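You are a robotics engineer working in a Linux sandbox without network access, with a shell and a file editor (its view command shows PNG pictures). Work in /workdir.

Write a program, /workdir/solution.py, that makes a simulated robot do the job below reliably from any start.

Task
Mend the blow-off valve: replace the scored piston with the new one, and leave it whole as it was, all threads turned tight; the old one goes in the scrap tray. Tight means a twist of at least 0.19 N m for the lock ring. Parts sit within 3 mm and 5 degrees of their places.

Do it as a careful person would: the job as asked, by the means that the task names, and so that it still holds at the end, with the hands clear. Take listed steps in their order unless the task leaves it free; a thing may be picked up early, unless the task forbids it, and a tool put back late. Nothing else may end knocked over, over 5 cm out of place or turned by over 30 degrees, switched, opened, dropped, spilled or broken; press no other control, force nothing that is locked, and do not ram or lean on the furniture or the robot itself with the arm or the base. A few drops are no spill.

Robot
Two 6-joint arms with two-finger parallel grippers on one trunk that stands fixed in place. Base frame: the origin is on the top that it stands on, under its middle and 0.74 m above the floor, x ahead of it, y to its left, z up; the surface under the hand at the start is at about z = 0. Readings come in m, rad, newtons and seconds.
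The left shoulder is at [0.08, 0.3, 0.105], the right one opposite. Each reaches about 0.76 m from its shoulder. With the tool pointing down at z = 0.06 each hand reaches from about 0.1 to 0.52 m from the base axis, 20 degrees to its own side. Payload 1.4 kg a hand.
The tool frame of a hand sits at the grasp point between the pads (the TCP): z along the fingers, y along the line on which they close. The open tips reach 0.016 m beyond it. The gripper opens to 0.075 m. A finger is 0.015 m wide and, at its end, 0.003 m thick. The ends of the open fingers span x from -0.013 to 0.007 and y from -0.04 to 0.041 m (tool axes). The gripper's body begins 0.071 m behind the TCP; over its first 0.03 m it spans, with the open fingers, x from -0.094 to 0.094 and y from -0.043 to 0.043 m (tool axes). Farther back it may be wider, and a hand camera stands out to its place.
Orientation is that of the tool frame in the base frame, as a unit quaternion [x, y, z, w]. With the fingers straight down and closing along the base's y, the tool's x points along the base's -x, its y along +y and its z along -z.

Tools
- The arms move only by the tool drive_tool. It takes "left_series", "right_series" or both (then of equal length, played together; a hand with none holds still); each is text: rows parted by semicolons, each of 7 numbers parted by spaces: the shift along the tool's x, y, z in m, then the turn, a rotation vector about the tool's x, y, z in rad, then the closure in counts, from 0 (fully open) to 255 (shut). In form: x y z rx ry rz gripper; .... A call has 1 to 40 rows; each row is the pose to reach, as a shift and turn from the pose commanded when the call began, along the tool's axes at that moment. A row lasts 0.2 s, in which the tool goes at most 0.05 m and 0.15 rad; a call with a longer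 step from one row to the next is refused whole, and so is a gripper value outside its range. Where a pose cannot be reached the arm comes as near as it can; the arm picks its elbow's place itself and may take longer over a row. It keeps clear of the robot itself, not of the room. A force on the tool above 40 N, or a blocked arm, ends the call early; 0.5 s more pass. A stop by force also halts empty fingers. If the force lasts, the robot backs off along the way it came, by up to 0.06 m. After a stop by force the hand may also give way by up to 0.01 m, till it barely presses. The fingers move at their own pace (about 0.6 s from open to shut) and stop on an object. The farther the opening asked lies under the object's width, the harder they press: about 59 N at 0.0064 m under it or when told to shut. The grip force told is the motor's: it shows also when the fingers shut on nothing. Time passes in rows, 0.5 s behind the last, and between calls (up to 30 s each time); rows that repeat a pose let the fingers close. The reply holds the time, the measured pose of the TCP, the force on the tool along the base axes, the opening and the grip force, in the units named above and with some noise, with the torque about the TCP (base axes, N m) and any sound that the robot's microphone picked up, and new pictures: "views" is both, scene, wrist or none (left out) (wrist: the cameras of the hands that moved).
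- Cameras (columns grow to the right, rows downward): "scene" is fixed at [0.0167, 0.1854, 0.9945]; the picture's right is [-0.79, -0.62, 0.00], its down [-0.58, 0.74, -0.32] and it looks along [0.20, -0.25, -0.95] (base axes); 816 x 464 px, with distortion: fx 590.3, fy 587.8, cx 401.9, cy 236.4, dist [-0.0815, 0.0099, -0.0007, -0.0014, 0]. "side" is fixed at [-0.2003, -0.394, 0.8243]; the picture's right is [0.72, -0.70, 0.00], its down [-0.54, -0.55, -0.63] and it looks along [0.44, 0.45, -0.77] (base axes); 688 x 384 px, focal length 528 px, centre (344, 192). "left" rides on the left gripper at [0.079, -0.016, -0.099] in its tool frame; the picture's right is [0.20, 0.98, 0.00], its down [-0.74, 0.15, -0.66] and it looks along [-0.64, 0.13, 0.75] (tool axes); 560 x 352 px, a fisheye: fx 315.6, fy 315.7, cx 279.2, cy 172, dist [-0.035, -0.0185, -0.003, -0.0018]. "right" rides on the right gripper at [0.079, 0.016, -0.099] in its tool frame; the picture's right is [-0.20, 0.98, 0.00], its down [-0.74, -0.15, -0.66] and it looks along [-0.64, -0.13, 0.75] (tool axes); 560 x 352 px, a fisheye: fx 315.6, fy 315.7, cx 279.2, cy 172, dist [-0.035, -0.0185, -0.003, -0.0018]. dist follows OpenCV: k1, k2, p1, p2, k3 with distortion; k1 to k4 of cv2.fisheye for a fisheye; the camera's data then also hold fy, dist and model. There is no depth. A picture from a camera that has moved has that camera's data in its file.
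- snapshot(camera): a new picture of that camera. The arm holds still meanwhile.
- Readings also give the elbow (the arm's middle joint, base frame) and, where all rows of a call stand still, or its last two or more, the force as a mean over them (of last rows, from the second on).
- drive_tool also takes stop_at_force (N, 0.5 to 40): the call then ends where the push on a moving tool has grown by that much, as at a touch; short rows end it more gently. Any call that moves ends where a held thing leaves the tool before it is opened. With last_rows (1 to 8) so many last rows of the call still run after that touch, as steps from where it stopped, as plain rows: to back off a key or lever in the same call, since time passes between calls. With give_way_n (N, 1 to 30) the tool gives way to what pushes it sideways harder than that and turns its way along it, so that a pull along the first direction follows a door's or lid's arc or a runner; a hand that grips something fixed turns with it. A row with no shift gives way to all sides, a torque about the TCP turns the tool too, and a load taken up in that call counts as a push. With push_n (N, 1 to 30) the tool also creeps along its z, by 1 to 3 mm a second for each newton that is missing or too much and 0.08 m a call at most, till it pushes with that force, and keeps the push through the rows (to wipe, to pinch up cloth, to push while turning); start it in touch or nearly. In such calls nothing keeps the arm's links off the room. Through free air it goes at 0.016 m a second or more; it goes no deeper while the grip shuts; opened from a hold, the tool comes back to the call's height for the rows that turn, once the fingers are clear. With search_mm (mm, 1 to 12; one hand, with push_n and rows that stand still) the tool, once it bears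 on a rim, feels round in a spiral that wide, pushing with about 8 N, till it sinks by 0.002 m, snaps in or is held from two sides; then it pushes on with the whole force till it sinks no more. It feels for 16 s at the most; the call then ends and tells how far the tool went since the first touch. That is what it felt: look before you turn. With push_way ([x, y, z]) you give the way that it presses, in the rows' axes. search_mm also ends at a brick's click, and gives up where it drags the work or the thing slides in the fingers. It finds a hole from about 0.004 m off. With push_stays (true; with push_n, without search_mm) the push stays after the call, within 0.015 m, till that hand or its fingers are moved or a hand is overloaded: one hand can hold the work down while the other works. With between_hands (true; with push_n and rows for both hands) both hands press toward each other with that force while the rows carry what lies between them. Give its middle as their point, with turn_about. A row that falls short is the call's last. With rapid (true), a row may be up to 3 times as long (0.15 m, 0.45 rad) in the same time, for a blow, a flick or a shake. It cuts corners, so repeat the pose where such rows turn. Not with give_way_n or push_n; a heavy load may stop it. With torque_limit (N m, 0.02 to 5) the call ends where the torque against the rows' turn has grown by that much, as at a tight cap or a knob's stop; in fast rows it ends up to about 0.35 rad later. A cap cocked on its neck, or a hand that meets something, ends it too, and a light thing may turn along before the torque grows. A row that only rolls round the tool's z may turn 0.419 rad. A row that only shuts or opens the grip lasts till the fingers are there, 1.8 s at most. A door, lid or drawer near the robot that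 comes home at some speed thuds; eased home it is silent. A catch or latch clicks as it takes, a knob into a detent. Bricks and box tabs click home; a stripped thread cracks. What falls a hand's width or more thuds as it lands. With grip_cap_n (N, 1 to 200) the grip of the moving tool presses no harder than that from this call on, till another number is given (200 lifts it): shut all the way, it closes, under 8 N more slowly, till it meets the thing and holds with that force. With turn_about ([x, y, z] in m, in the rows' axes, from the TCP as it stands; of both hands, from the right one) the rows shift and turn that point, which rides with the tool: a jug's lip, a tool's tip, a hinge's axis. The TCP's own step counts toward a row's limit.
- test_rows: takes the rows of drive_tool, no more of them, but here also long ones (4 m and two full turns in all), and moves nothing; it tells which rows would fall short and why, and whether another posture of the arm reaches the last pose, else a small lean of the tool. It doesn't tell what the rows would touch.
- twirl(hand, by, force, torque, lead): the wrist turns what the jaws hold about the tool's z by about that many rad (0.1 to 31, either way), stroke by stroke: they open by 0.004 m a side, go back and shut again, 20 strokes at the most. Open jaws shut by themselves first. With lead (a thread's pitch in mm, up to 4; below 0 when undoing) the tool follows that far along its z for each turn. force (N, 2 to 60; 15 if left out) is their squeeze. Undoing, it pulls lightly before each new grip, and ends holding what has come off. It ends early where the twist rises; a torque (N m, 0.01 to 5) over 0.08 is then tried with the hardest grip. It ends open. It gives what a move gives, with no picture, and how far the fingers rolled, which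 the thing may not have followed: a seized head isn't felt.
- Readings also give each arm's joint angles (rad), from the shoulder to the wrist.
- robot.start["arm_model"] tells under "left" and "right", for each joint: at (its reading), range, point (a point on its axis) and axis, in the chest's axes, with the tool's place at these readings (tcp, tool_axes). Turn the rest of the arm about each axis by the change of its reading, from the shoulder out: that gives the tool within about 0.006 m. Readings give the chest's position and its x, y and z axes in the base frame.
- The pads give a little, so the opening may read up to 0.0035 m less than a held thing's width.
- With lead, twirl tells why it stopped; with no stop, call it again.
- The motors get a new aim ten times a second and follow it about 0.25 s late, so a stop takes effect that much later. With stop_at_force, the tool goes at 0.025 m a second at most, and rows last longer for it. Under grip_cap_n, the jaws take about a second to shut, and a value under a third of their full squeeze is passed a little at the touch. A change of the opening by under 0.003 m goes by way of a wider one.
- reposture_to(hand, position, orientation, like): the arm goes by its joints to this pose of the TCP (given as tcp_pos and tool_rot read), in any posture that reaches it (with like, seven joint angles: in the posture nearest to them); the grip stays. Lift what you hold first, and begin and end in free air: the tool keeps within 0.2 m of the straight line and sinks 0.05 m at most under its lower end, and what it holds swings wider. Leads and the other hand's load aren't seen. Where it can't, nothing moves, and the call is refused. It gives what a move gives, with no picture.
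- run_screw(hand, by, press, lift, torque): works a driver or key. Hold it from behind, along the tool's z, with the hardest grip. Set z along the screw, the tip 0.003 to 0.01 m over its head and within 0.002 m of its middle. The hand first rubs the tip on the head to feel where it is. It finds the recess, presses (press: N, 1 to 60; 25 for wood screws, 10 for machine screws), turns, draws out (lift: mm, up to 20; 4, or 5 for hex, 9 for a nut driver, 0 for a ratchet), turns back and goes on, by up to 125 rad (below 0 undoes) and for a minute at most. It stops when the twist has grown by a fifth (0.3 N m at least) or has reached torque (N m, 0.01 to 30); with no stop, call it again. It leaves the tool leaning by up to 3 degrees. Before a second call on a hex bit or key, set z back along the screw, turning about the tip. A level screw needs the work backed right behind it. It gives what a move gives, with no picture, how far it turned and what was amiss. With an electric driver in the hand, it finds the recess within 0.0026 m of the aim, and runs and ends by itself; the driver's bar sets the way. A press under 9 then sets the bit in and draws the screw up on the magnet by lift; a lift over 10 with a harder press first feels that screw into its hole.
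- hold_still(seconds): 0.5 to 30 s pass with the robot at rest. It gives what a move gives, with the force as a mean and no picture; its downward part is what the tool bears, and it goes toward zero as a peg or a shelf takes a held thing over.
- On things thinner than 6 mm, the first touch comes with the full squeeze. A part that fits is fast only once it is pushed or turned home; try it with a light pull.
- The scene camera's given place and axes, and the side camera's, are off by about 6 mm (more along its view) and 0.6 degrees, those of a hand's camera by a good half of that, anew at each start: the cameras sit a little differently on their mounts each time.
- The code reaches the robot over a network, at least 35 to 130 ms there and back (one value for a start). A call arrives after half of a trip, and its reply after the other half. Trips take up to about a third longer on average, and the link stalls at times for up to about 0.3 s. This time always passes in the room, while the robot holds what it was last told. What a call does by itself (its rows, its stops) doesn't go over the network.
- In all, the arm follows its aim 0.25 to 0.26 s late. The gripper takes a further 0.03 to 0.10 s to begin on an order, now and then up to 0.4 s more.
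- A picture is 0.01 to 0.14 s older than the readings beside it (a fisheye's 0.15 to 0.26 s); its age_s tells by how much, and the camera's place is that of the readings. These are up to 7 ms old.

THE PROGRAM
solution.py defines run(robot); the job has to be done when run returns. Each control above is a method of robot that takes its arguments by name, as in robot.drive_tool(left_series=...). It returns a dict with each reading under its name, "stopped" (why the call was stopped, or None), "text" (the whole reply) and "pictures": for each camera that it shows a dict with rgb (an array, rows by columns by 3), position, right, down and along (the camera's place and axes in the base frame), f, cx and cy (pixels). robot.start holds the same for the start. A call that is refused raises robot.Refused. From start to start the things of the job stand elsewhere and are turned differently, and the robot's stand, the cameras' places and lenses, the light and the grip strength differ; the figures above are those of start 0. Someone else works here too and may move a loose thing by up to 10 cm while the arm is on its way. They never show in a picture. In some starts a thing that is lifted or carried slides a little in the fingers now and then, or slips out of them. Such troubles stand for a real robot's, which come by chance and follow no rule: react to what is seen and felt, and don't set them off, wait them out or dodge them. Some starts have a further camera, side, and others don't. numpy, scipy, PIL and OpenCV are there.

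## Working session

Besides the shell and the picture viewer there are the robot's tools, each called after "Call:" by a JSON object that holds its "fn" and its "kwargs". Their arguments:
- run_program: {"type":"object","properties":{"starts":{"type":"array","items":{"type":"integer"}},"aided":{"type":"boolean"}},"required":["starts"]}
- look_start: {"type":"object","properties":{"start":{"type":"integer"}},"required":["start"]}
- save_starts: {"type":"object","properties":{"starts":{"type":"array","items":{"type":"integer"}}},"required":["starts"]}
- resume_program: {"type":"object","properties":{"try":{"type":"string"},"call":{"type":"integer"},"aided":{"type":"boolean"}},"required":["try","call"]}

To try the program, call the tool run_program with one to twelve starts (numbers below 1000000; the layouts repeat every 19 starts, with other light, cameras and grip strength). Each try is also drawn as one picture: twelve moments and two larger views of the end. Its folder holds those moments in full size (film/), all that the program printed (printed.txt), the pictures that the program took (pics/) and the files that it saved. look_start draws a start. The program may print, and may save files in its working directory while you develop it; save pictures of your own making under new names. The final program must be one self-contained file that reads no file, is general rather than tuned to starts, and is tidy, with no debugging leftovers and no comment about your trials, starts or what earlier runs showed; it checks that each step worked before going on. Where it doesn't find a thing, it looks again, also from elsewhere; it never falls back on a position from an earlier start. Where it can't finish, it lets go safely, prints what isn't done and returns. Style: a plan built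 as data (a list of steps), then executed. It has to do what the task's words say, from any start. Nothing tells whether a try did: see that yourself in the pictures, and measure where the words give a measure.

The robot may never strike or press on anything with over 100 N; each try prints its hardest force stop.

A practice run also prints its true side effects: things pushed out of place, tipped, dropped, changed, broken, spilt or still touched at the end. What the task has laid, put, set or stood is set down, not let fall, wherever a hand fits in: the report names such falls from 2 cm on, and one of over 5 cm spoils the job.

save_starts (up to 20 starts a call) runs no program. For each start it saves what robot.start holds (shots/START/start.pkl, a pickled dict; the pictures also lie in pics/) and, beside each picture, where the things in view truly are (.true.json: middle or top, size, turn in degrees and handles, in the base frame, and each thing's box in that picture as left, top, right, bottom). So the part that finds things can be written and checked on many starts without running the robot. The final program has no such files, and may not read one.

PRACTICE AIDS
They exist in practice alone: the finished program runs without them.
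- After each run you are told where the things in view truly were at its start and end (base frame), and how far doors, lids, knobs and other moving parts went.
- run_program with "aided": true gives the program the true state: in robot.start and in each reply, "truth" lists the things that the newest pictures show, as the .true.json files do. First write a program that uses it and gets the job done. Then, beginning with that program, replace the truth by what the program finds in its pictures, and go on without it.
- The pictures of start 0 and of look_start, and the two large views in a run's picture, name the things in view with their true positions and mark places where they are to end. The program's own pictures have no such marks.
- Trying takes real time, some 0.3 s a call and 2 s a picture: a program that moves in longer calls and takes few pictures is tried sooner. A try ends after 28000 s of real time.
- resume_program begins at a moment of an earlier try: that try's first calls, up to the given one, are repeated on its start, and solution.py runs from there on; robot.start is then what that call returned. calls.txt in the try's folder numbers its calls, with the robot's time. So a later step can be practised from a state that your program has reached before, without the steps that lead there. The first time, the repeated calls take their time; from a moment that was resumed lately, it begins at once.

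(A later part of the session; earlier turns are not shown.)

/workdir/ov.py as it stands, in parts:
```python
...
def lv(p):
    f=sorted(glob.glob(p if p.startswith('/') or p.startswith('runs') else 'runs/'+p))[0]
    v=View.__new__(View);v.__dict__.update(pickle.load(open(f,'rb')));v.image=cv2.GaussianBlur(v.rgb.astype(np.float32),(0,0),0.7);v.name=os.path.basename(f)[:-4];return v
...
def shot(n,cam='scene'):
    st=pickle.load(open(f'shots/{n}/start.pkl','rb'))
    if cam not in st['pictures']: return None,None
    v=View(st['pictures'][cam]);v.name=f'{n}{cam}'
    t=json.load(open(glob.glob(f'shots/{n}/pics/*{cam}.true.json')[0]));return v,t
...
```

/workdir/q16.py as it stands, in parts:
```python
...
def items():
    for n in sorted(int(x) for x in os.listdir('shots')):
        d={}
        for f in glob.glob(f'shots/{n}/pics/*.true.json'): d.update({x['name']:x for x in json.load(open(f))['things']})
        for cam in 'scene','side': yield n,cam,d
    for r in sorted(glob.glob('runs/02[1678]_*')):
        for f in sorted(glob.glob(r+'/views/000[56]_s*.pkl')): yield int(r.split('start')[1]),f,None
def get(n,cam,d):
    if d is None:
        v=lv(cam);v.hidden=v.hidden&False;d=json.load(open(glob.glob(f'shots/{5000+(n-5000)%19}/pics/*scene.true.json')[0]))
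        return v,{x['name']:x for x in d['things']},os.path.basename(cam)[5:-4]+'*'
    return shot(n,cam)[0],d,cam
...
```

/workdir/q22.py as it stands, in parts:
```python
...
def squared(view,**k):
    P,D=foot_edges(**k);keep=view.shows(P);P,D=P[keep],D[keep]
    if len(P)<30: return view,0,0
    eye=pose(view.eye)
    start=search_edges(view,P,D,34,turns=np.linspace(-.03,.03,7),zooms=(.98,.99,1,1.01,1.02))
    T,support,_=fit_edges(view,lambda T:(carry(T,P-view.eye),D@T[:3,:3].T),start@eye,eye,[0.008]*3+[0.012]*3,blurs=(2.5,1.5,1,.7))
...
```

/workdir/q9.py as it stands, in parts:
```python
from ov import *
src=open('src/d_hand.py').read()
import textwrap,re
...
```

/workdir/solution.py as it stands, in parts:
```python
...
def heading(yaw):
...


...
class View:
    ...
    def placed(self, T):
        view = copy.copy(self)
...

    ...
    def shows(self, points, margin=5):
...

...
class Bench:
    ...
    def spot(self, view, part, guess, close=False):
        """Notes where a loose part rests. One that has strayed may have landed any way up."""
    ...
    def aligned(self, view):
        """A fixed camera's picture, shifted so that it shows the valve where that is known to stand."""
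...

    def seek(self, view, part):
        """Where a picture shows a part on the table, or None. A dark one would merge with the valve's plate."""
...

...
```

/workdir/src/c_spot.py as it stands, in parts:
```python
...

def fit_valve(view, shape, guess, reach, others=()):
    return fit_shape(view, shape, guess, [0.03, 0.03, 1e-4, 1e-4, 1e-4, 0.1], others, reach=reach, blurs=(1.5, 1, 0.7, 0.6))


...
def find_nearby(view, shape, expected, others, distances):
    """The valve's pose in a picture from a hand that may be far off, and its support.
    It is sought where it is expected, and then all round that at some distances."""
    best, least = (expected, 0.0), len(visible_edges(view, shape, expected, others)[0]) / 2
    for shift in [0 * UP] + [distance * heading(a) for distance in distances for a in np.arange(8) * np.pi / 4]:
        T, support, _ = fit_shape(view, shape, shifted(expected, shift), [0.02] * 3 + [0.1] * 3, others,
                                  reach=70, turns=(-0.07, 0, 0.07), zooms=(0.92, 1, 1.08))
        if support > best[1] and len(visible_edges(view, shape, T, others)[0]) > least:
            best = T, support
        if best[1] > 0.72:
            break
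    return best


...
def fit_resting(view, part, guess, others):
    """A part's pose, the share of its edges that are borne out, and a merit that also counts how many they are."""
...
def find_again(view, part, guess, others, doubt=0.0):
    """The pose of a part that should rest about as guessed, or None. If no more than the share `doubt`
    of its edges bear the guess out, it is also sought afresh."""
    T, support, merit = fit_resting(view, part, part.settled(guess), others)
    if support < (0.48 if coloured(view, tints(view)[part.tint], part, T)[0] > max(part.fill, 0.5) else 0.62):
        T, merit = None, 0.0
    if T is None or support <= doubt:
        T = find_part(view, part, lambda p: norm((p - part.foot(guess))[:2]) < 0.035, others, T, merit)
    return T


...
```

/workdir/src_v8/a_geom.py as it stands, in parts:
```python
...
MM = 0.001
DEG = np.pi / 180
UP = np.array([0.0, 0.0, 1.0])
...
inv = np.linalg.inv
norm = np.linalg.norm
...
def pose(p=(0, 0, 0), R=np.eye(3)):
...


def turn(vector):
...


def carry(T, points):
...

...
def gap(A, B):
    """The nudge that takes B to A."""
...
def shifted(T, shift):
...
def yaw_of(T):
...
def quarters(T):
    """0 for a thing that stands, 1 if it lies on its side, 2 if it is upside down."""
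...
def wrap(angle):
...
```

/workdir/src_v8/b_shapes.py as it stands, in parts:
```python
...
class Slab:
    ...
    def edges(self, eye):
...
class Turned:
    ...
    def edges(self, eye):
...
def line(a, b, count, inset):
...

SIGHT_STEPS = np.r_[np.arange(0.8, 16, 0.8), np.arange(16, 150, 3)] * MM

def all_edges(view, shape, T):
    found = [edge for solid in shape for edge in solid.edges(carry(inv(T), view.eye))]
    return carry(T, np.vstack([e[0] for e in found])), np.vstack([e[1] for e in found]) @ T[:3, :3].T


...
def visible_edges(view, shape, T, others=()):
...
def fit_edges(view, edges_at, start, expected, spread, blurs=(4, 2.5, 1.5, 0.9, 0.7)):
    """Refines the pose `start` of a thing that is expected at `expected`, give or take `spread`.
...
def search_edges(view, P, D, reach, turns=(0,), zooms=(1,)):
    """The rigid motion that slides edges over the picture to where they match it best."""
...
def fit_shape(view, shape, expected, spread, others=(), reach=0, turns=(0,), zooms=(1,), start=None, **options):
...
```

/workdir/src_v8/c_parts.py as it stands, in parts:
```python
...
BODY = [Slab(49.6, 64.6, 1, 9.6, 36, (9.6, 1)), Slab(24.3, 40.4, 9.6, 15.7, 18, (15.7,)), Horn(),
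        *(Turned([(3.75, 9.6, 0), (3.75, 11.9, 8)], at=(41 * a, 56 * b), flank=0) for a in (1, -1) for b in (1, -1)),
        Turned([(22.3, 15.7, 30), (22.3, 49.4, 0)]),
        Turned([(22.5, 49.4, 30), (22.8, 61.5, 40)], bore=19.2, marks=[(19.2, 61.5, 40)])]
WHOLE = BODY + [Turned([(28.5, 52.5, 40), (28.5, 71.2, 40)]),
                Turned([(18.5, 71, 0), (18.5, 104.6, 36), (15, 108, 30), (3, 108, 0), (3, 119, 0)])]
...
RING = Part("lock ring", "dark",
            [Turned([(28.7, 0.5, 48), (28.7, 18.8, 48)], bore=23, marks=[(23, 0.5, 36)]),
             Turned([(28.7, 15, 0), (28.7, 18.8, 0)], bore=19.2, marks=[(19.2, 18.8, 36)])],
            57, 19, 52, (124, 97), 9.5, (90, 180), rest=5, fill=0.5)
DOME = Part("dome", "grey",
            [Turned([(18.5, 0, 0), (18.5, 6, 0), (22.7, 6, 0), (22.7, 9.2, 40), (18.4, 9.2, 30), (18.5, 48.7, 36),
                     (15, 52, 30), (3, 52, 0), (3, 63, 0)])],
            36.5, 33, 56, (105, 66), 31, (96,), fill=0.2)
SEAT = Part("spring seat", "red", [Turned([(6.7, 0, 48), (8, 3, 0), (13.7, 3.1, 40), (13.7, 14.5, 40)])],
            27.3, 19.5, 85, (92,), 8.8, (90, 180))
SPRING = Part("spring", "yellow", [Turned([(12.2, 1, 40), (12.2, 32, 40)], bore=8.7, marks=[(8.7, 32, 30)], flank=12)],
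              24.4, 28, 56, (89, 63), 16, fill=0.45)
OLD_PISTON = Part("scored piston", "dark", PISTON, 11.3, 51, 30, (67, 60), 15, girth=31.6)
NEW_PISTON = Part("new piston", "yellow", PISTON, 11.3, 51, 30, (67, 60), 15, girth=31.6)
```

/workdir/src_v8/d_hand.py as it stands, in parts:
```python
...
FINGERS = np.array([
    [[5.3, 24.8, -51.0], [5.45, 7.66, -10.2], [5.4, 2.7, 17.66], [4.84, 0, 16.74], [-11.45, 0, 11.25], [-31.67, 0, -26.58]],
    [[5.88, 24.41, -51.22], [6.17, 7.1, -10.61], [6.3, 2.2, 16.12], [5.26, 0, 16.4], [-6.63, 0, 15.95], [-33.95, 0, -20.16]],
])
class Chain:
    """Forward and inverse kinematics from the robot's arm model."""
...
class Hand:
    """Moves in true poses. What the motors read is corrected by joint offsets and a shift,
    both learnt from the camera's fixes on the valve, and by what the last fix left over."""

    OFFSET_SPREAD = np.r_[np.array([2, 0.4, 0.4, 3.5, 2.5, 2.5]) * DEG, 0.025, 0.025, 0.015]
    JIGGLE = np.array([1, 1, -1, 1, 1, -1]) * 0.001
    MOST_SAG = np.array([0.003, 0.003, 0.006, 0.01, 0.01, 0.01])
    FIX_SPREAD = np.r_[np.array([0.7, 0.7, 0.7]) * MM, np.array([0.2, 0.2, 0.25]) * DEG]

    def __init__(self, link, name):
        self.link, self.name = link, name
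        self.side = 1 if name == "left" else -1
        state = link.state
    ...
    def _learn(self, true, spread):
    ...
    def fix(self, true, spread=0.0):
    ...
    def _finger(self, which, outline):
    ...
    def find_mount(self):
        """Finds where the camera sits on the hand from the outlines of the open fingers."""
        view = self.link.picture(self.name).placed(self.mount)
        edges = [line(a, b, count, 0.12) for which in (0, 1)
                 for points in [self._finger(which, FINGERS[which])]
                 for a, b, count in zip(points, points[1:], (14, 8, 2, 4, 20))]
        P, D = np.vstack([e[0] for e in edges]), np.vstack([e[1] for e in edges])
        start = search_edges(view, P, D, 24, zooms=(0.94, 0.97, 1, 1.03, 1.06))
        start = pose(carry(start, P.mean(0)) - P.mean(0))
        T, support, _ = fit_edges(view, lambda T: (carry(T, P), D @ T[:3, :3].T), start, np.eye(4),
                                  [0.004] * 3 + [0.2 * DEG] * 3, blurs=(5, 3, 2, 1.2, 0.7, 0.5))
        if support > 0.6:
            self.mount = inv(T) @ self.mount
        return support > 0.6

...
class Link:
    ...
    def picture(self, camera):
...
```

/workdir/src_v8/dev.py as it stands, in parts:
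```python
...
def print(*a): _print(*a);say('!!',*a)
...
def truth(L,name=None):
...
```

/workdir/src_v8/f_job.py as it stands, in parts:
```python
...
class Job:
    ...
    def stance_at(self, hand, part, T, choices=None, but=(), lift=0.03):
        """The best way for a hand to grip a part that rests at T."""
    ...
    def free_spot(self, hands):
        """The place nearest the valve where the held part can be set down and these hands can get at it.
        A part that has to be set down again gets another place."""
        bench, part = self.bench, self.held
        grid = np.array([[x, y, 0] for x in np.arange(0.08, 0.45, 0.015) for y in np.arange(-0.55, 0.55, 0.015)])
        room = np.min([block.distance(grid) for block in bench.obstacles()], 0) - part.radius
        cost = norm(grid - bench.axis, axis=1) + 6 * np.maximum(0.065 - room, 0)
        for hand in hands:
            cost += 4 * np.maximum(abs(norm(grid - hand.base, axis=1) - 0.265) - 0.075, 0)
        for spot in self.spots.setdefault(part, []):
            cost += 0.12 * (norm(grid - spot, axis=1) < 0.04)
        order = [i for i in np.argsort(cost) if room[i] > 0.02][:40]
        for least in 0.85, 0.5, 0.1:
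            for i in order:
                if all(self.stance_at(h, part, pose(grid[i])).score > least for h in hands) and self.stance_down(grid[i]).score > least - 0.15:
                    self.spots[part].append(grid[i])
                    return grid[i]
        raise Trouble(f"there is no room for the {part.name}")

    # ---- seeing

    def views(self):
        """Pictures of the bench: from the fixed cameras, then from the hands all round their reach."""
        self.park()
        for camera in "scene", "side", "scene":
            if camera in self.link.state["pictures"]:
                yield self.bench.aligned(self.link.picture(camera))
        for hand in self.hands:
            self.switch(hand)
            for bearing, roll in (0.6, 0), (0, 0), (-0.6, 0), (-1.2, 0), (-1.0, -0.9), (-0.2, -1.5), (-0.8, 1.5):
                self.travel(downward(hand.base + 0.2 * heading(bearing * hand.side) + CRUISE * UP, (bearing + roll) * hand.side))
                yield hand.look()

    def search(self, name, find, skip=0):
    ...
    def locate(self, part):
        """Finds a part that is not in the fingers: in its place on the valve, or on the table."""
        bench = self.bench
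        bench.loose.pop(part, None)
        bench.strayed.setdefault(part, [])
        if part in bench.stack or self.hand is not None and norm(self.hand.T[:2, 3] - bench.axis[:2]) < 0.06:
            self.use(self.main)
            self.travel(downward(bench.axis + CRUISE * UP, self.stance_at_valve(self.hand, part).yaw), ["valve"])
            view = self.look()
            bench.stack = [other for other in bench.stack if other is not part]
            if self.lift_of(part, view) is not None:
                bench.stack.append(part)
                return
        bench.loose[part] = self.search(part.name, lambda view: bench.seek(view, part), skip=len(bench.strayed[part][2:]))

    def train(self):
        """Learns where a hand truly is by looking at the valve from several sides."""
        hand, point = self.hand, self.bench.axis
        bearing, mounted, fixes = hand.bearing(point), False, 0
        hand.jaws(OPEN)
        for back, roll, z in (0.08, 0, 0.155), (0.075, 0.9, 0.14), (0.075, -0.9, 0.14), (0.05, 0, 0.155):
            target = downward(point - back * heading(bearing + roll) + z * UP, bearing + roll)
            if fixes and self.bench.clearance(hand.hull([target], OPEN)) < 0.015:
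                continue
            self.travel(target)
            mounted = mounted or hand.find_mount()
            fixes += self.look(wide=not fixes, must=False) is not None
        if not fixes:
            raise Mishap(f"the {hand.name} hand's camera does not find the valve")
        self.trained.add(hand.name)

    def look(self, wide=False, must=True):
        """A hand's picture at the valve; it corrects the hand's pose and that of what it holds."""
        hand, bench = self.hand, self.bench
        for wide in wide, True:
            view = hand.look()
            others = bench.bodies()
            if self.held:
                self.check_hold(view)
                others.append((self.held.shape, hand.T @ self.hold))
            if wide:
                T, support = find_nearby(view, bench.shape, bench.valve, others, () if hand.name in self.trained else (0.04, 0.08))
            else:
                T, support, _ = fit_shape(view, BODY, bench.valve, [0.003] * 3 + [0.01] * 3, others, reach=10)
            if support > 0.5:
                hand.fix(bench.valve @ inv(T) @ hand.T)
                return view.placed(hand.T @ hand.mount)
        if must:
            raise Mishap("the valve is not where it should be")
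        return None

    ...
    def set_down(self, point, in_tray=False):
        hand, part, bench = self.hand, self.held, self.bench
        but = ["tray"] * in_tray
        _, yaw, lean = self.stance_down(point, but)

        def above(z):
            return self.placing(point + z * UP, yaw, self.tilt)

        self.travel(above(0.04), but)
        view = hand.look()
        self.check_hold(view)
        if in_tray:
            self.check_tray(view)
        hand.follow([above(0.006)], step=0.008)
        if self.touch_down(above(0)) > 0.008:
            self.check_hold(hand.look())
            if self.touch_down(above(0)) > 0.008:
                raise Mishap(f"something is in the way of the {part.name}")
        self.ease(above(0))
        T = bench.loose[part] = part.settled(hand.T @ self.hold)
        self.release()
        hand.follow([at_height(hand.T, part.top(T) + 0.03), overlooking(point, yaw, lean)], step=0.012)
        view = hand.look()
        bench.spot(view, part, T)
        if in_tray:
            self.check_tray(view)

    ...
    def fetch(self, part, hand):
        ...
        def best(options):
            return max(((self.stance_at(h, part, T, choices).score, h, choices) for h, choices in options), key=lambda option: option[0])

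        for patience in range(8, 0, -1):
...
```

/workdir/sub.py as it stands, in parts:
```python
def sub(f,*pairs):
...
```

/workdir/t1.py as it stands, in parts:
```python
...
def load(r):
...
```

```bash
cd /workdir && for f in $(grep -l "held thing left" runs/*/out.txt); do echo "### $f"; grep -B3 -A40 "STOP.*held thing left" $f | grep -E "^#|held thing|truth" | cut -c1-150 | awk '/held thing/{k=1} k==0{a=$0} k==1&&/held thing/&&!p{print a; print; p=1} k==1&&/^#/&&!q{print;q=1} k==1&&/truth/&&!r{print;r=1}'; done 2>/dev/null | head -70; grep -l "held thing left" runs/*/printed.txt
```

```text
### runs/011_start1/out.txt
#357 1 {'grip_cap_n': 25} t649 l [ 0.3 -0.  73. ] tilt [-0.2 -0.2] roll 80 F [1.0, -1.3, -0.3] Tz -0.03 w 56.6 21.7
   # 358 drive_tool STOP stopped in row 28 (left hand): the held thing left the tool; the commanded pose is now the measured one
#358 31 {'torque_limit': 0.3} t655 l [-21.7 -27.9  71. ] tilt [-5.4 -6.5] roll -51 F [-1.0, 2.5, -2.5] Tz -0.04 w 13.4 0.0 part [-23.5 -30.   50.9]
      truth lock ring [165  80  62] y-133 t0
### runs/011_start13/out.txt
#345 1 {'grip_cap_n': 25} t608 l [-0.7  0.6 71.5] tilt [0.3 0.4] roll 80 F [-2.9, 5.0, -0.2] Tz -0.11 w 56.6 20.8
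   # 346 drive_tool STOP stopped in row 23 (left hand): the held thing left the tool; the commanded pose is now the measured one
#346 30 {'torque_limit': 0.3} t615 l [ -1.9 -34.2  70.9] tilt [-0.9 -8.3] roll -33 F [1.1, -4.3, 1.1] Tz 0.01 w 15.7 0.1 part [ -2.2 -37.1  52.3]
      truth lock ring [215  80  62] y-144 t0
### runs/011_start9/out.txt
#385 1 {'grip_cap_n': 25} t727 r [ 0.  -0.8 71. ] tilt [-0.2 -0.4] roll 80 F [1.0, 1.2, 2.0] Tz -0.02 w 56.8 23.9
   # 386 drive_tool STOP stopped in row 18 (right hand): the held thing left the tool; the commanded pose is now the measured one
#386 31 {'torque_limit': 0.3} t731 r [27.5 22.8 70.9] tilt [6.6 5.5] roll -2 F [0.3, -0.4, -0.3] Tz 0.06 w 7.8 0.1 part [30.2 25.1 52.5]
      truth lock ring [315 -70  62] y-15 t0
### runs/012_start7/out.txt

   # 76 drive_tool STOP stopped in row 3 (left hand): the held thing left the tool; the commanded pose is now the measured one
### runs/013_start3/out.txt
#312 4 t581 l [-81.  131.7  52.3] tilt [-0.2  0.2] roll -0 F [1.3, -0.3, -2.5] Tz -0.02 w 35.9 29.8 part [-79.7 131.3  19.4]
   # 313 drive_tool STOP stopped in row 8 (left hand): the held thing left the tool; the commanded pose is now the measured one
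#314 1 t585 l [-54.3  98.6 155. ] tilt [ 0.4 -0.4] roll 18 F [0.7, -2.5, 1.0] Tz 0.03 w 35.1 0.1
      truth valve dome [227 151  31] y-158 t0
### runs/018_start31/out.txt
#190 4 t379 l [ 84.7 186.   68.5] tilt [-0.6  0. ] roll -0 F [-1.5, 0.3, -3.6] Tz 0.02 w 11.2 33.3 part [ 85.9 185.9  15.7]
   # 191 drive_tool STOP stopped in row 12 (left hand): the held thing left the tool; the commanded pose is now the measured one
#192 1 t383 l [ 52.6  85.2 155.5] tilt [ 4.9 -3.1] roll -1 F [0.3, -0.7, -0.5] Tz 0.01 w 35.0 0.0
      truth new piston [399 212  16] y170 t90
### runs/027_start2010/out.txt

   # 96 drive_tool STOP stopped in row 13 (left hand): the held thing left the tool; the commanded pose is now the measured one
### runs/028_start2011/out.txt
#285 4 t528 l [ 17.9 250.6  72.7] tilt [-0.5  0.2] roll -0 F [-6.1, 1.7, -3.1] Tz 0.06 w 11.2 29.2 part [ 19.5 249.7  20. ]
   # 286 drive_tool STOP stopped in row 7 (left hand): the held thing left the tool; the commanded pose is now the measured one
#287 1 t531 l [ 16.7 228.4 156.7] tilt [ 0.3 -0.3] roll 10 F [2.6, -0.9, 1.5] Tz 0.02 w 34.9 0.1
      truth new piston [338 184  27] y-126 t0
### runs/032_start2014/out.txt

   # 131 drive_tool STOP stopped in row 27 (right hand): the held thing left the tool; the commanded pose is now the measured one
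#132 1 t272 r [ 176.4 -265.5   73. ] tilt [-0.1 -0.1] roll -17 F [1.2, -0.5, 0.5] Tz -0.01 w 34.9 0.0
      truth valve dome [ 425 -261   20] y96 t96
runs/013_start3/printed.txt
runs/018_start31/printed.txt
runs/023_start85/printed.txt
runs/027_start2010/printed.txt
runs/028_start2011/printed.txt
runs/032_start2014/printed.txt
```

```bash
cd /workdir && cat > q25.py <<'E'
"collects true hand poses (valve fixes) and part sightings from dev runs"
from ov import *
from multiprocessing import Pool
B={p.name:p for p in (RING,DOME,SEAT,SPRING,OLD_PISTON,NEW_PISTON)}
NM={'dome':'valve dome','spring':'piston spring'}
def one(d):
    cv2.setNumThreads(1);n=int(d.split('start')[1]);L={}
    with open(d+'/log.pkl','rb') as f:
        st=pickle.load(f);cur=dict(st)
        try:
            while 1:
                r=pickle.load(f);cur.update(r[3]);L[r[0]]={k:v for k,v in cur.items() if 'tcp' in k or 'rot' in k or 'joint' in k}
        except Exception: pass
    t=next(x for x in shot(5000+(n-5000)%19)[1]['things'] if x['name']=='lock ring');out=[]
    for f in sorted(glob.glob(d+'/views/*_[lr]_*.pkl'))[:110]:
        v=lv(f);k=int(v.name[:4]);h='left' if v.name[5]=='l' else 'right'
        if k not in L: continue
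        read=pose(L[k][h+'_tcp_pos'],Rotation.from_quat(L[k][h+'_tool_rot']).as_matrix());q=np.array(L[k][h+'_joint angles'])
        V=pose([*t['centre'][:2],0],turn((yaw_of(v.V)+wrap(2*(t['yaw']*DEG+np.pi/2-yaw_of(v.V)))/2)*UP))
        tcp=(v.T@inv(v.mount))[:3,3];others=[(B[p].shape,shifted(v.V,B[p].home*UP)) for p in v.stack]+[(B[p].shape,T) for p,T in v.loose.items()]
        if norm((tcp-v.V[:3,3])[:2])<0.1 and tcp[2]>0.06:
            if v.held: others.append((B[v.held].shape,v.T@inv(v.mount)@v.hold))
            T,s,_=fit_shape(v,BODY,v.V,[0.003]*3+[0.01]*3,others,reach=10)
            if s<0.72:
                T2,s2=find_nearby(v,WHOLE if 'lock ring' in v.stack else BODY,v.V,others,(0.04,0.08) if len(out)<2 else ())
                if s2>s: T,s=T2,s2
            if s>0.66: out.append(('fix',h,q,read,V@inv(T)@v.T@inv(v.mount)))
        elif not v.held:
            for p,T in v.loose.items():
                tt=v.truth.get(NM.get(p,p))
                if tt and tt['tilt']<5 and norm((tcp-T[:3,3])[:2])<0.03 and quarters(T)==0:
                    T,s,_=fit_resting(v,B[p],T,[])
                    if s>0.65: out.append(('part',h,q,read,carry(v.mount@inv(v.T),T[:3,3]),np.array([*tt['centre'][:2],0.004*(p=='scored piston')])))
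    return n,{k:st[k] for k in ('arm_model','chest position','chest axes')},out
if __name__=='__main__':
    with Pool(2) as p: R=p.map(one,sorted(glob.glob('runs/021_*')+glob.glob('runs/02[78]_*')+glob.glob('runs/032_*')),1)
    pickle.dump(R,open('q25.pkl','wb'));print(len(R),sum(len(r[2]) for r in R))
E
time timeout 570 python3 q25.py
```

```text
42 2763
real	5m41.916s
user	10m9.751s
sys	0m54.459s
```

```bash
cd /workdir && cat > q26.py <<'E'
from ov import *
from multiprocessing import Pool
R=pickle.load(open('q25.pkl','rb'));R=list({r[0]:r for r in R}.values())
class H(Hand):
    def __init__(s,st,name,spread):
        s.chain=Chain(st['arm_model'][name],pose(st['chest position'],np.array(st['chest axes']).T));s.offsets,s.leftover=np.zeros(9),np.zeros(6);s.information=np.diag(spread**-2);s.evidence=np.zeros(9)
    def read(s): return s._r
    @property
    def joints(s): return s._q[s.chain.used]
def ev(a):
    sp=np.r_[np.array(a[:6])*DEG,np.array(a[6:9])*MM];F=[];P=[];E=[];O=[]
    for n,st,obs in R:
        for name in 'left','right':
            h=H(st,name,sp);k=0
            if a[9]:
                h._q=np.array(st['arm_model'][name]['at']);h._r=h.chain.tool;h._learn(h._r,np.array([0.012,0.012,0.006,1,1,1]))
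            for o in obs:
                if o[1]!=name: continue
                h._q,h._r=o[2],o[3]
                if o[0]=='fix':
                    g=gap(o[4],h.T);(E if 0<k<4 else F if k else []).append(g);h.fix(o[4]);k+=1
                elif k>2: P.append(carry(h.T,o[4])-o[5])
            if k>10: O.append(h.offsets)
    K=np.array([1e3,1e3,1e3,57.3,57.3,57.3]);r=lambda X:np.sqrt((np.array(X)**2).mean(0))
    return f'{a} early {(r(E)*K).round(1)} later {(r(F)*K).round(1)} parts {(r(P)*1e3).round(1)} max {(abs(np.array(P)).max(0)*1e3).round()} off {(r(O)*np.r_[[57.3]*6,[1e3]*3]).round(1)}'
if __name__=='__main__':
    A=[(2,.4,.4,3.5,2.5,2.5,25,25,15,1),(2,.4,.4,3.5,2.5,2.5,5,5,5,1),(2,1,1,3.5,2.5,2.5,3,3,3,1),(2,1,1,3.5,2.5,2.5,3,3,3,0),(2,2,2,3.5,2.5,2.5,2,2,2,1),(2,2,2,3.5,2.5,2.5,2,2,2,0),(2,2,2,3.5,2.5,2.5,.3,.3,.3,1),(2,1,1,3.5,2.5,2.5,1,1,1,1),(2,.6,.6,3.5,2.5,2.5,2,2,4,1),(2,1,1,3.5,2.5,2.5,6,6,6,1)]
    with Pool(2) as p:
        for s in p.map(ev,A): print(s)
E
time python3 q26.py
```

```text
(2, 0.4, 0.4, 3.5, 2.5, 2.5, 25, 25, 15, 1) early [1.5 1.2 1.5 0.4 0.5 0.3] later [0.8 0.7 0.7 0.3 0.3 0.2] parts [2.  2.1 2.1] max [11.  7.  8.] off [ 0.9  0.4  0.5  2.7  1.9  2.2 12.3  2.6  2.7]
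(2, 0.4, 0.4, 3.5, 2.5, 2.5, 5, 5, 5, 1) early [1.5 1.4 1.5 0.4 0.5 0.3] later [0.9 0.7 0.7 0.3 0.3 0.2] parts [1.6 2.2 2.1] max [7. 8. 8.] off [ 0.9  0.4  0.5  2.6  1.9  2.2 11.5  2.4  2.6]
(2, 1, 1, 3.5, 2.5, 2.5, 3, 3, 3, 1) early [1.5 1.7 1.5 0.4 0.5 0.3] later [0.9 0.7 0.7 0.3 0.3 0.2] parts [1.6 2.3 2.2] max [9. 9. 8.] off [ 0.9  0.5  0.7  2.6  1.9  2.2 10.6  2.3  2.6]
(2, 1, 1, 3.5, 2.5, 2.5, 3, 3, 3, 0) early [1.5 1.8 1.5 0.4 0.5 0.3] later [0.9 0.7 0.7 0.3 0.3 0.2] parts [1.6 2.3 2.2] max [9. 9. 8.] off [ 0.9  0.5  0.7  2.6  1.9  2.2 10.6  2.3  2.6]
(2, 2, 2, 3.5, 2.5, 2.5, 2, 2, 2, 1) early [1.5 1.9 1.5 0.4 0.5 0.3] later [0.9 0.8 0.7 0.3 0.3 0.2] parts [2.  2.7 2.2] max [13. 11.  8.] off [0.9 0.6 0.7 2.5 1.9 2.2 9.4 2.1 2.4]
(2, 2, 2, 3.5, 2.5, 2.5, 2, 2, 2, 0) early [1.5 2.  1.5 0.4 0.5 0.3] later [0.9 0.8 0.7 0.3 0.3 0.2] parts [2.  2.7 2.2] max [13. 11.  8.] off [0.9 0.6 0.7 2.5 1.9 2.2 9.4 2.1 2.4]
(2, 2, 2, 3.5, 2.5, 2.5, 0.3, 0.3, 0.3, 1) early [1.6 2.1 1.5 0.4 0.5 0.3] later [0.9 1.  0.8 0.3 0.3 0.2] parts [6.1 5.8 2.8] max [30. 25. 10.] off [1.6 1.5 1.5 2.7 1.9 2.6 1.2 0.4 0.5]
(2, 1, 1, 3.5, 2.5, 2.5, 1, 1, 1, 1) early [1.6 2.1 1.5 0.4 0.5 0.3] later [0.9 0.9 0.7 0.3 0.3 0.2] parts [3.5 3.9 2.3] max [20. 14.  8.] off [1.1 0.8 0.7 2.5 1.9 2.3 6.1 1.6 1.7]
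(2, 0.6, 0.6, 3.5, 2.5, 2.5, 2, 2, 4, 1) early [1.5 1.8 1.5 0.4 0.5 0.3] later [0.9 0.8 0.7 0.3 0.3 0.2] parts [1.9 2.7 2.1] max [12. 10.  8.] off [0.9 0.5 0.6 2.5 1.9 2.2 9.4 2.1 2.6]
(2, 1, 1, 3.5, 2.5, 2.5, 6, 6, 6, 1) early [1.5 1.4 1.5 0.4 0.5 0.3] later [0.9 0.7 0.7 0.3 0.3 0.2] parts [1.6 2.2 2.2] max [7. 8. 8.] off [ 0.9  0.5  0.7  2.6  1.9  2.2 11.7  2.5  2.8]
real	0m20.726s
user	0m35.915s
sys	0m0.138s
```

```bash
cd /workdir && cat > q27.py <<'E'
from q22 import *
def one(a):
    cv2.setNumThreads(1);v,d,cam=get(*a)
    if v is None or 'lock ring' not in d: return None
    t=d['lock ring'];V=pose([*t['centre'][:2],0],turn(wrap(2*t['yaw']*DEG+np.pi)/2*UP))
    w,s,n=squared(v)
    A,sa,_=fit_valve(v,WHOLE,V,30);Bb,sb,_=fit_valve(w,WHOLE,V,30)
    return a[0],cam,norm(A[:2,3]-V[:2,3])*1e3,norm(Bb[:2,3]-V[:2,3])*1e3,sb,s,n
if __name__=='__main__':
    with Pool(2) as p: R=[r for r in p.map(one,[i for i in items() if i[2]],4) if r]
    for cam in 'scene','side':
        S=[r for r in R if r[1]==cam];print(cam,len(S),np.percentile([r[3] for r in S],[50,90,100]),np.percentile([r[5] for r in S],[0,5,50]))
        for r in S:
            if r[3]>3 or r[5]<.7: print('  ',r[0]%19,r[0],'%.0f -> %.0f valve %.2f foot %.2f n %d'%r[2:])
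E
time python3 q27.py
```

```text
scene 79 [0.37 0.94 2.87] [0.62 0.8  0.83]
   11 5027 3 -> 1 valve 0.78 foot 0.62 n 84
   13 5048 3 -> 1 valve 0.80 foot 0.65 n 84
   2 5056 17 -> 1 valve 0.76 foot 0.66 n 84
side 79 [  2.24  47.45 187.06] [0.42 0.52 0.74]
   3 3 142 -> 184 valve 0.38 foot 0.79 n 84
   4 4 5 -> 1 valve 0.81 foot 0.68 n 84
   6 6 7 -> 2 valve 0.80 foot 0.63 n 84
   7 7 6 -> 40 valve 0.66 foot 0.68 n 84
   9 9 6 -> 3 valve 0.80 foot 0.85 n 42
   10 10 17 -> 17 valve 0.82 foot 0.65 n 84
   11 11 4 -> 5 valve 0.81 foot 0.64 n 84
   14 14 11 -> 50 valve 0.60 foot 0.72 n 42
   15 15 5 -> 47 valve 0.76 foot 0.69 n 42
   3 5000 11 -> 160 valve 0.68 foot 0.79 n 84
   5 5002 12 -> 59 valve 0.65 foot 0.52 n 42
   6 5003 5 -> 2 valve 0.82 foot 0.53 n 55
   7 5004 5 -> 9 valve 0.79 foot 0.73 n 84
   8 5005 9 -> 4 valve 0.75 foot 0.83 n 43
   10 5007 5 -> 60 valve 0.65 foot 0.45 n 42
   11 5008 9 -> 4 valve 0.79 foot 0.65 n 84
   14 5011 3 -> 2 valve 0.83 foot 0.66 n 42
   1 5017 13 -> 2 valve 0.81 foot 0.68 n 44
   2 5018 5 -> 3 valve 0.67 foot 0.72 n 84
   3 5019 15 -> 6 valve 0.44 foot 0.68 n 84
   4 5020 2 -> 42 valve 0.79 foot 0.72 n 42
   7 5023 13 -> 13 valve 0.81 foot 0.58 n 70
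   8 5024 6 -> 2 valve 0.71 foot 0.66 n 42
   9 5025 2 -> 4 valve 0.79 foot 0.66 n 42
   11 5027 16 -> 3 valve 0.81 foot 0.77 n 84
   12 5028 13 -> 3 valve 0.80 foot 0.74 n 77
   13 5029 14 -> 6 valve 0.80 foot 0.70 n 84
   14 5030 7 -> 7 valve 0.81 foot 0.61 n 84
   16 5032 5 -> 52 valve 0.61 foot 0.59 n 42
   17 5033 5 -> 3 valve 0.81 foot 0.72 n 73
   0 5035 7 -> 2 valve 0.84 foot 0.61 n 68
   2 5037 12 -> 1 valve 0.82 foot 0.42 n 42
   3 5038 11 -> 165 valve 0.70 foot 0.78 n 84
   5 5040 13 -> 6 valve 0.80 foot 0.69 n 42
   6 5041 6 -> 2 valve 0.83 foot 0.65 n 56
   7 5042 7 -> 4 valve 0.82 foot 0.50 n 42
   10 5045 7 -> 4 valve 0.81 foot 0.64 n 42
   11 5046 9 -> 8 valve 0.79 foot 0.70 n 84
   12 5047 7 -> 7 valve 0.83 foot 0.64 n 72
   14 5049 2 -> 2 valve 0.79 foot 0.49 n 42
   17 5052 25 -> 187 valve 0.66 foot 0.77 n 84
   1 5055 9 -> 2 valve 0.80 foot 0.67 n 84
   2 5056 3 -> 3 valve 0.76 foot 0.74 n 84
real	0m29.952s
user	0m51.809s
sys	0m6.540s
```

```bash
cd /workdir && cat > e1.py <<'E'
from sub import sub
sub('src/b_shapes.py',
('''SIGHT_STEPS =''','''def joined(edges):
    """The points of several edges, and their directions."""
    return [np.vstack(column) for column in zip(*edges)]


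SIGHT_STEPS ='''),
('''    found = [edge for solid in shape for edge in solid.edges(carry(inv(T), view.eye))]
    return carry(T, np.vstack([e[0] for e in found])), np.vstack([e[1] for e in found]) @ T[:3, :3].T
''','''    P, D = joined(edge for solid in shape for edge in solid.edges(carry(inv(T), view.eye)))
    return carry(T, P), D @ T[:3, :3].T
'''))
sub('src/d_hand.py',
('''        edges = [line(a, b, count, 0.12) for which in (0, 1)
                 for points in [self._finger(which, FINGERS[which])]
                 for a, b, count in zip(points, points[1:], (14, 8, 2, 4, 20))]
        P, D = np.vstack([e[0] for e in edges]), np.vstack([e[1] for e in edges])
''','''        outlines = [self._finger(which, outline) for which, outline in enumerate(FINGERS)]
        P, D = joined(line(a, b, count, 0.12) for points in outlines for a, b, count in zip(points, points[1:], (14, 8, 2, 4, 20)))
'''),
('0.025, 0.025, 0.015]','0.015, 0.008, 0.008]'))
sub('src/c_spot.py',
('''def fit_valve(''','''def squared_up(view, bases):
    """A picture from above, placed so that it shows the inner ends of the arms' foot plates where they are."""
    end = np.array([[36, 40, 2], [36, 100, 2], [-36, 100, 2], [-36, 40, 2]]) * MM
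    outlines = [base + end * [1, -np.sign(base[1]), 1] for base in bases]
    P, D = joined(line(a, b, 14, 0.1) for points in outlines for a, b in zip(points, points[1:]))
    P, D, eye = P[view.shows(P)], D[view.shows(P)], pose(view.eye)
    if len(P) < 30:
        return view
    start = search_edges(view, P, D, 34, turns=np.linspace(-0.03, 0.03, 7), zooms=np.linspace(0.98, 1.02, 5))
    T, support, _ = fit_edges(view, lambda T: (carry(T, P - view.eye), D @ T[:3, :3].T), start @ eye, eye,
                              [0.008] * 3 + [0.012] * 3, blurs=(2.5, 1.5, 1, 0.7))
    return view.placed(eye @ inv(T) @ view.T) if support > 0.65 else view


def fit_valve('''),
('''    """The valve's pose in a picture from a hand that may be far off, and its support.
    It is sought where it is expected, and then all round that at some distances."""
    best, least = (expected, 0.0), len(visible_edges(view, shape, expected, others)[0]) / 2
    for shift in [0 * UP] + [distance * heading(a) for distance in distances for a in np.arange(8) * np.pi / 4]:
        T, support, _ = fit_shape(view, shape, shifted(expected, shift), [0.02] * 3 + [0.1] * 3, others,
                                  reach=70, turns=(-0.07, 0, 0.07), zooms=(0.92, 1, 1.08))
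        if support > best[1] and len(visible_edges(view, shape, T, others)[0]) > least:
            best = T, support
        if best[1] > 0.72:
            break
    return best
''','''    """The valve's pose in a hand's picture, and its support. It is sought close to where it is
    expected, then more widely, and then all round that at some distances."""
    best = fit_shape(view, BODY, expected, [0.003] * 3 + [0.01] * 3, others, reach=10)[:2]
    for shift in [0 * UP] + [distance * heading(a) for distance in distances for a in np.arange(8) * np.pi / 4]:
        if best[1] > 0.72:
            break
        T, support, _ = fit_shape(view, shape, shifted(expected, shift), [0.02] * 3 + [0.1] * 3, others,
                                  reach=70, turns=(-0.07, 0, 0.07), zooms=(0.92, 1, 1.08))
        seen, due = (len(visible_edges(view, shape, at, others)[0]) for at in (T, expected))
        if support > best[1] + 0.05 and seen > due / 2:
            best = T, support
    return best
'''),
('''of its edges bear the guess out, it is also sought afresh."""''','''of its edges bear the guess out, it is also sought afresh, for a clearly better fit."""'''),
('''        T, merit = None, 0.0
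''','''        T, merit = None, -5
'''),
('others, T, merit)\n','others, T, merit + 5)\n'))
sub('src/f_job.py',
('''                yield self.bench.aligned(self.link.picture(camera))
''','''                view = self.link.picture(camera)
                yield self.bench.aligned(squared_up(view, self.bench.bases) if camera == "scene" else view)
'''),
('''        bench.strayed.setdefault(part, [])
        if part in bench.stack''','''        if part in bench.stack'''),
('''        bench.loose[part] = self.search(part.name, lambda view: bench.seek(view, part), skip=len(bench.strayed[part][2:]))
''','''        misses = bench.strayed.setdefault(part, [])
        bench.loose[part] = self.search(part.name, lambda view: bench.seek(view, part), skip=len(misses[2:]))
'''),
('self.look(wide=not fixes, must=False)','self.look(must=False)'),
('def look(self, wide=False, must=True)','def look(self, must=True)'),
('for wide in wide, True:','for _ in range(2):'),
('''            if wide:
                T, support = find_nearby(view, bench.shape, bench.valve, others, () if hand.name in self.trained else (0.04, 0.08))
            else:
                T, support, _ = fit_shape(view, BODY, bench.valve, [0.003] * 3 + [0.01] * 3, others, reach=10)
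''','''            T, support = find_nearby(view, bench.shape, bench.valve, others, () if hand.name in self.trained else (0.04, 0.08))
'''),
('''        bench.spot(view, part, T)
        if in_tray:''','''        if not quarters(bench.spot(view, part, T)):
            bench.strayed.pop(part, None)
        if in_tray:'''),
('''                    return grid[i]
''','''                    return grid[i]
        if len(hands) > 1:
            return self.free_spot([self.hand])
'''),
('''            return max(((self.stance_at(h, part, T, choices).score, h, choices) for h, choices in options), key=lambda option: option[0])
''','''            scored = [(self.stance_at(h, part, T, choices).score, h, choices) for h, choices in options]
            return max(scored, key=lambda option: option[0] * (1.3 if option[1] is hand else 1))
'''))
E
python3 e1.py && sh fin.sh && python3 und.py solution.py && cat sm2.py | head -30
```

```text
set()
"offline smoke test of the survey with a fake robot"
from ov import *
for n in 5017,5003:
    st=pickle.load(open(f'shots/{n}/start.pkl','rb'))
    class R:
        start=st;Refused=KeyError
        def snapshot(s,camera): return {'pictures':{camera:st['pictures'][camera]}}
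        def drive_tool(s,**k): return {'stopped':None,'text':''}
        test_rows=drive_tool
    j=Job(R());j.survey(NEW_PISTON);b=j.bench;print(b.axis,b.tray[:3,3],b.leaflet,b.loose[NEW_PISTON][:3,3],j.main.name)
    j.recover(NEW_PISTON);print(b.tray[:3,3])
```

```bash
cd /workdir && python3 sm2.py && sed -i 's/^    if not _last.get(.quiet.) and (view.fisheye or shape is not WHOLE)/    if not _last.get("quiet") and (view.fisheye or shape is not WHOLE)/' src/dev.py && sh mk.sh exp17.py
```

```text
[0.17 0.08 0.  ] [ 0.15 -0.11 -0.  ] [array([ 0.3, -0.1], dtype=float32), array([0.33, 0.24], dtype=float32)] [0.16 0.2  0.  ] left
[ 0.15 -0.11 -0.  ]
[0.21 0.03 0.  ] [ 0.2  -0.16 -0.  ] [array([ 0.4 , -0.16], dtype=float32), array([0.41, 0.26], dtype=float32)] [0.15 0.14 0.  ] left
[ 0.2  -0.16 -0.  ]
```

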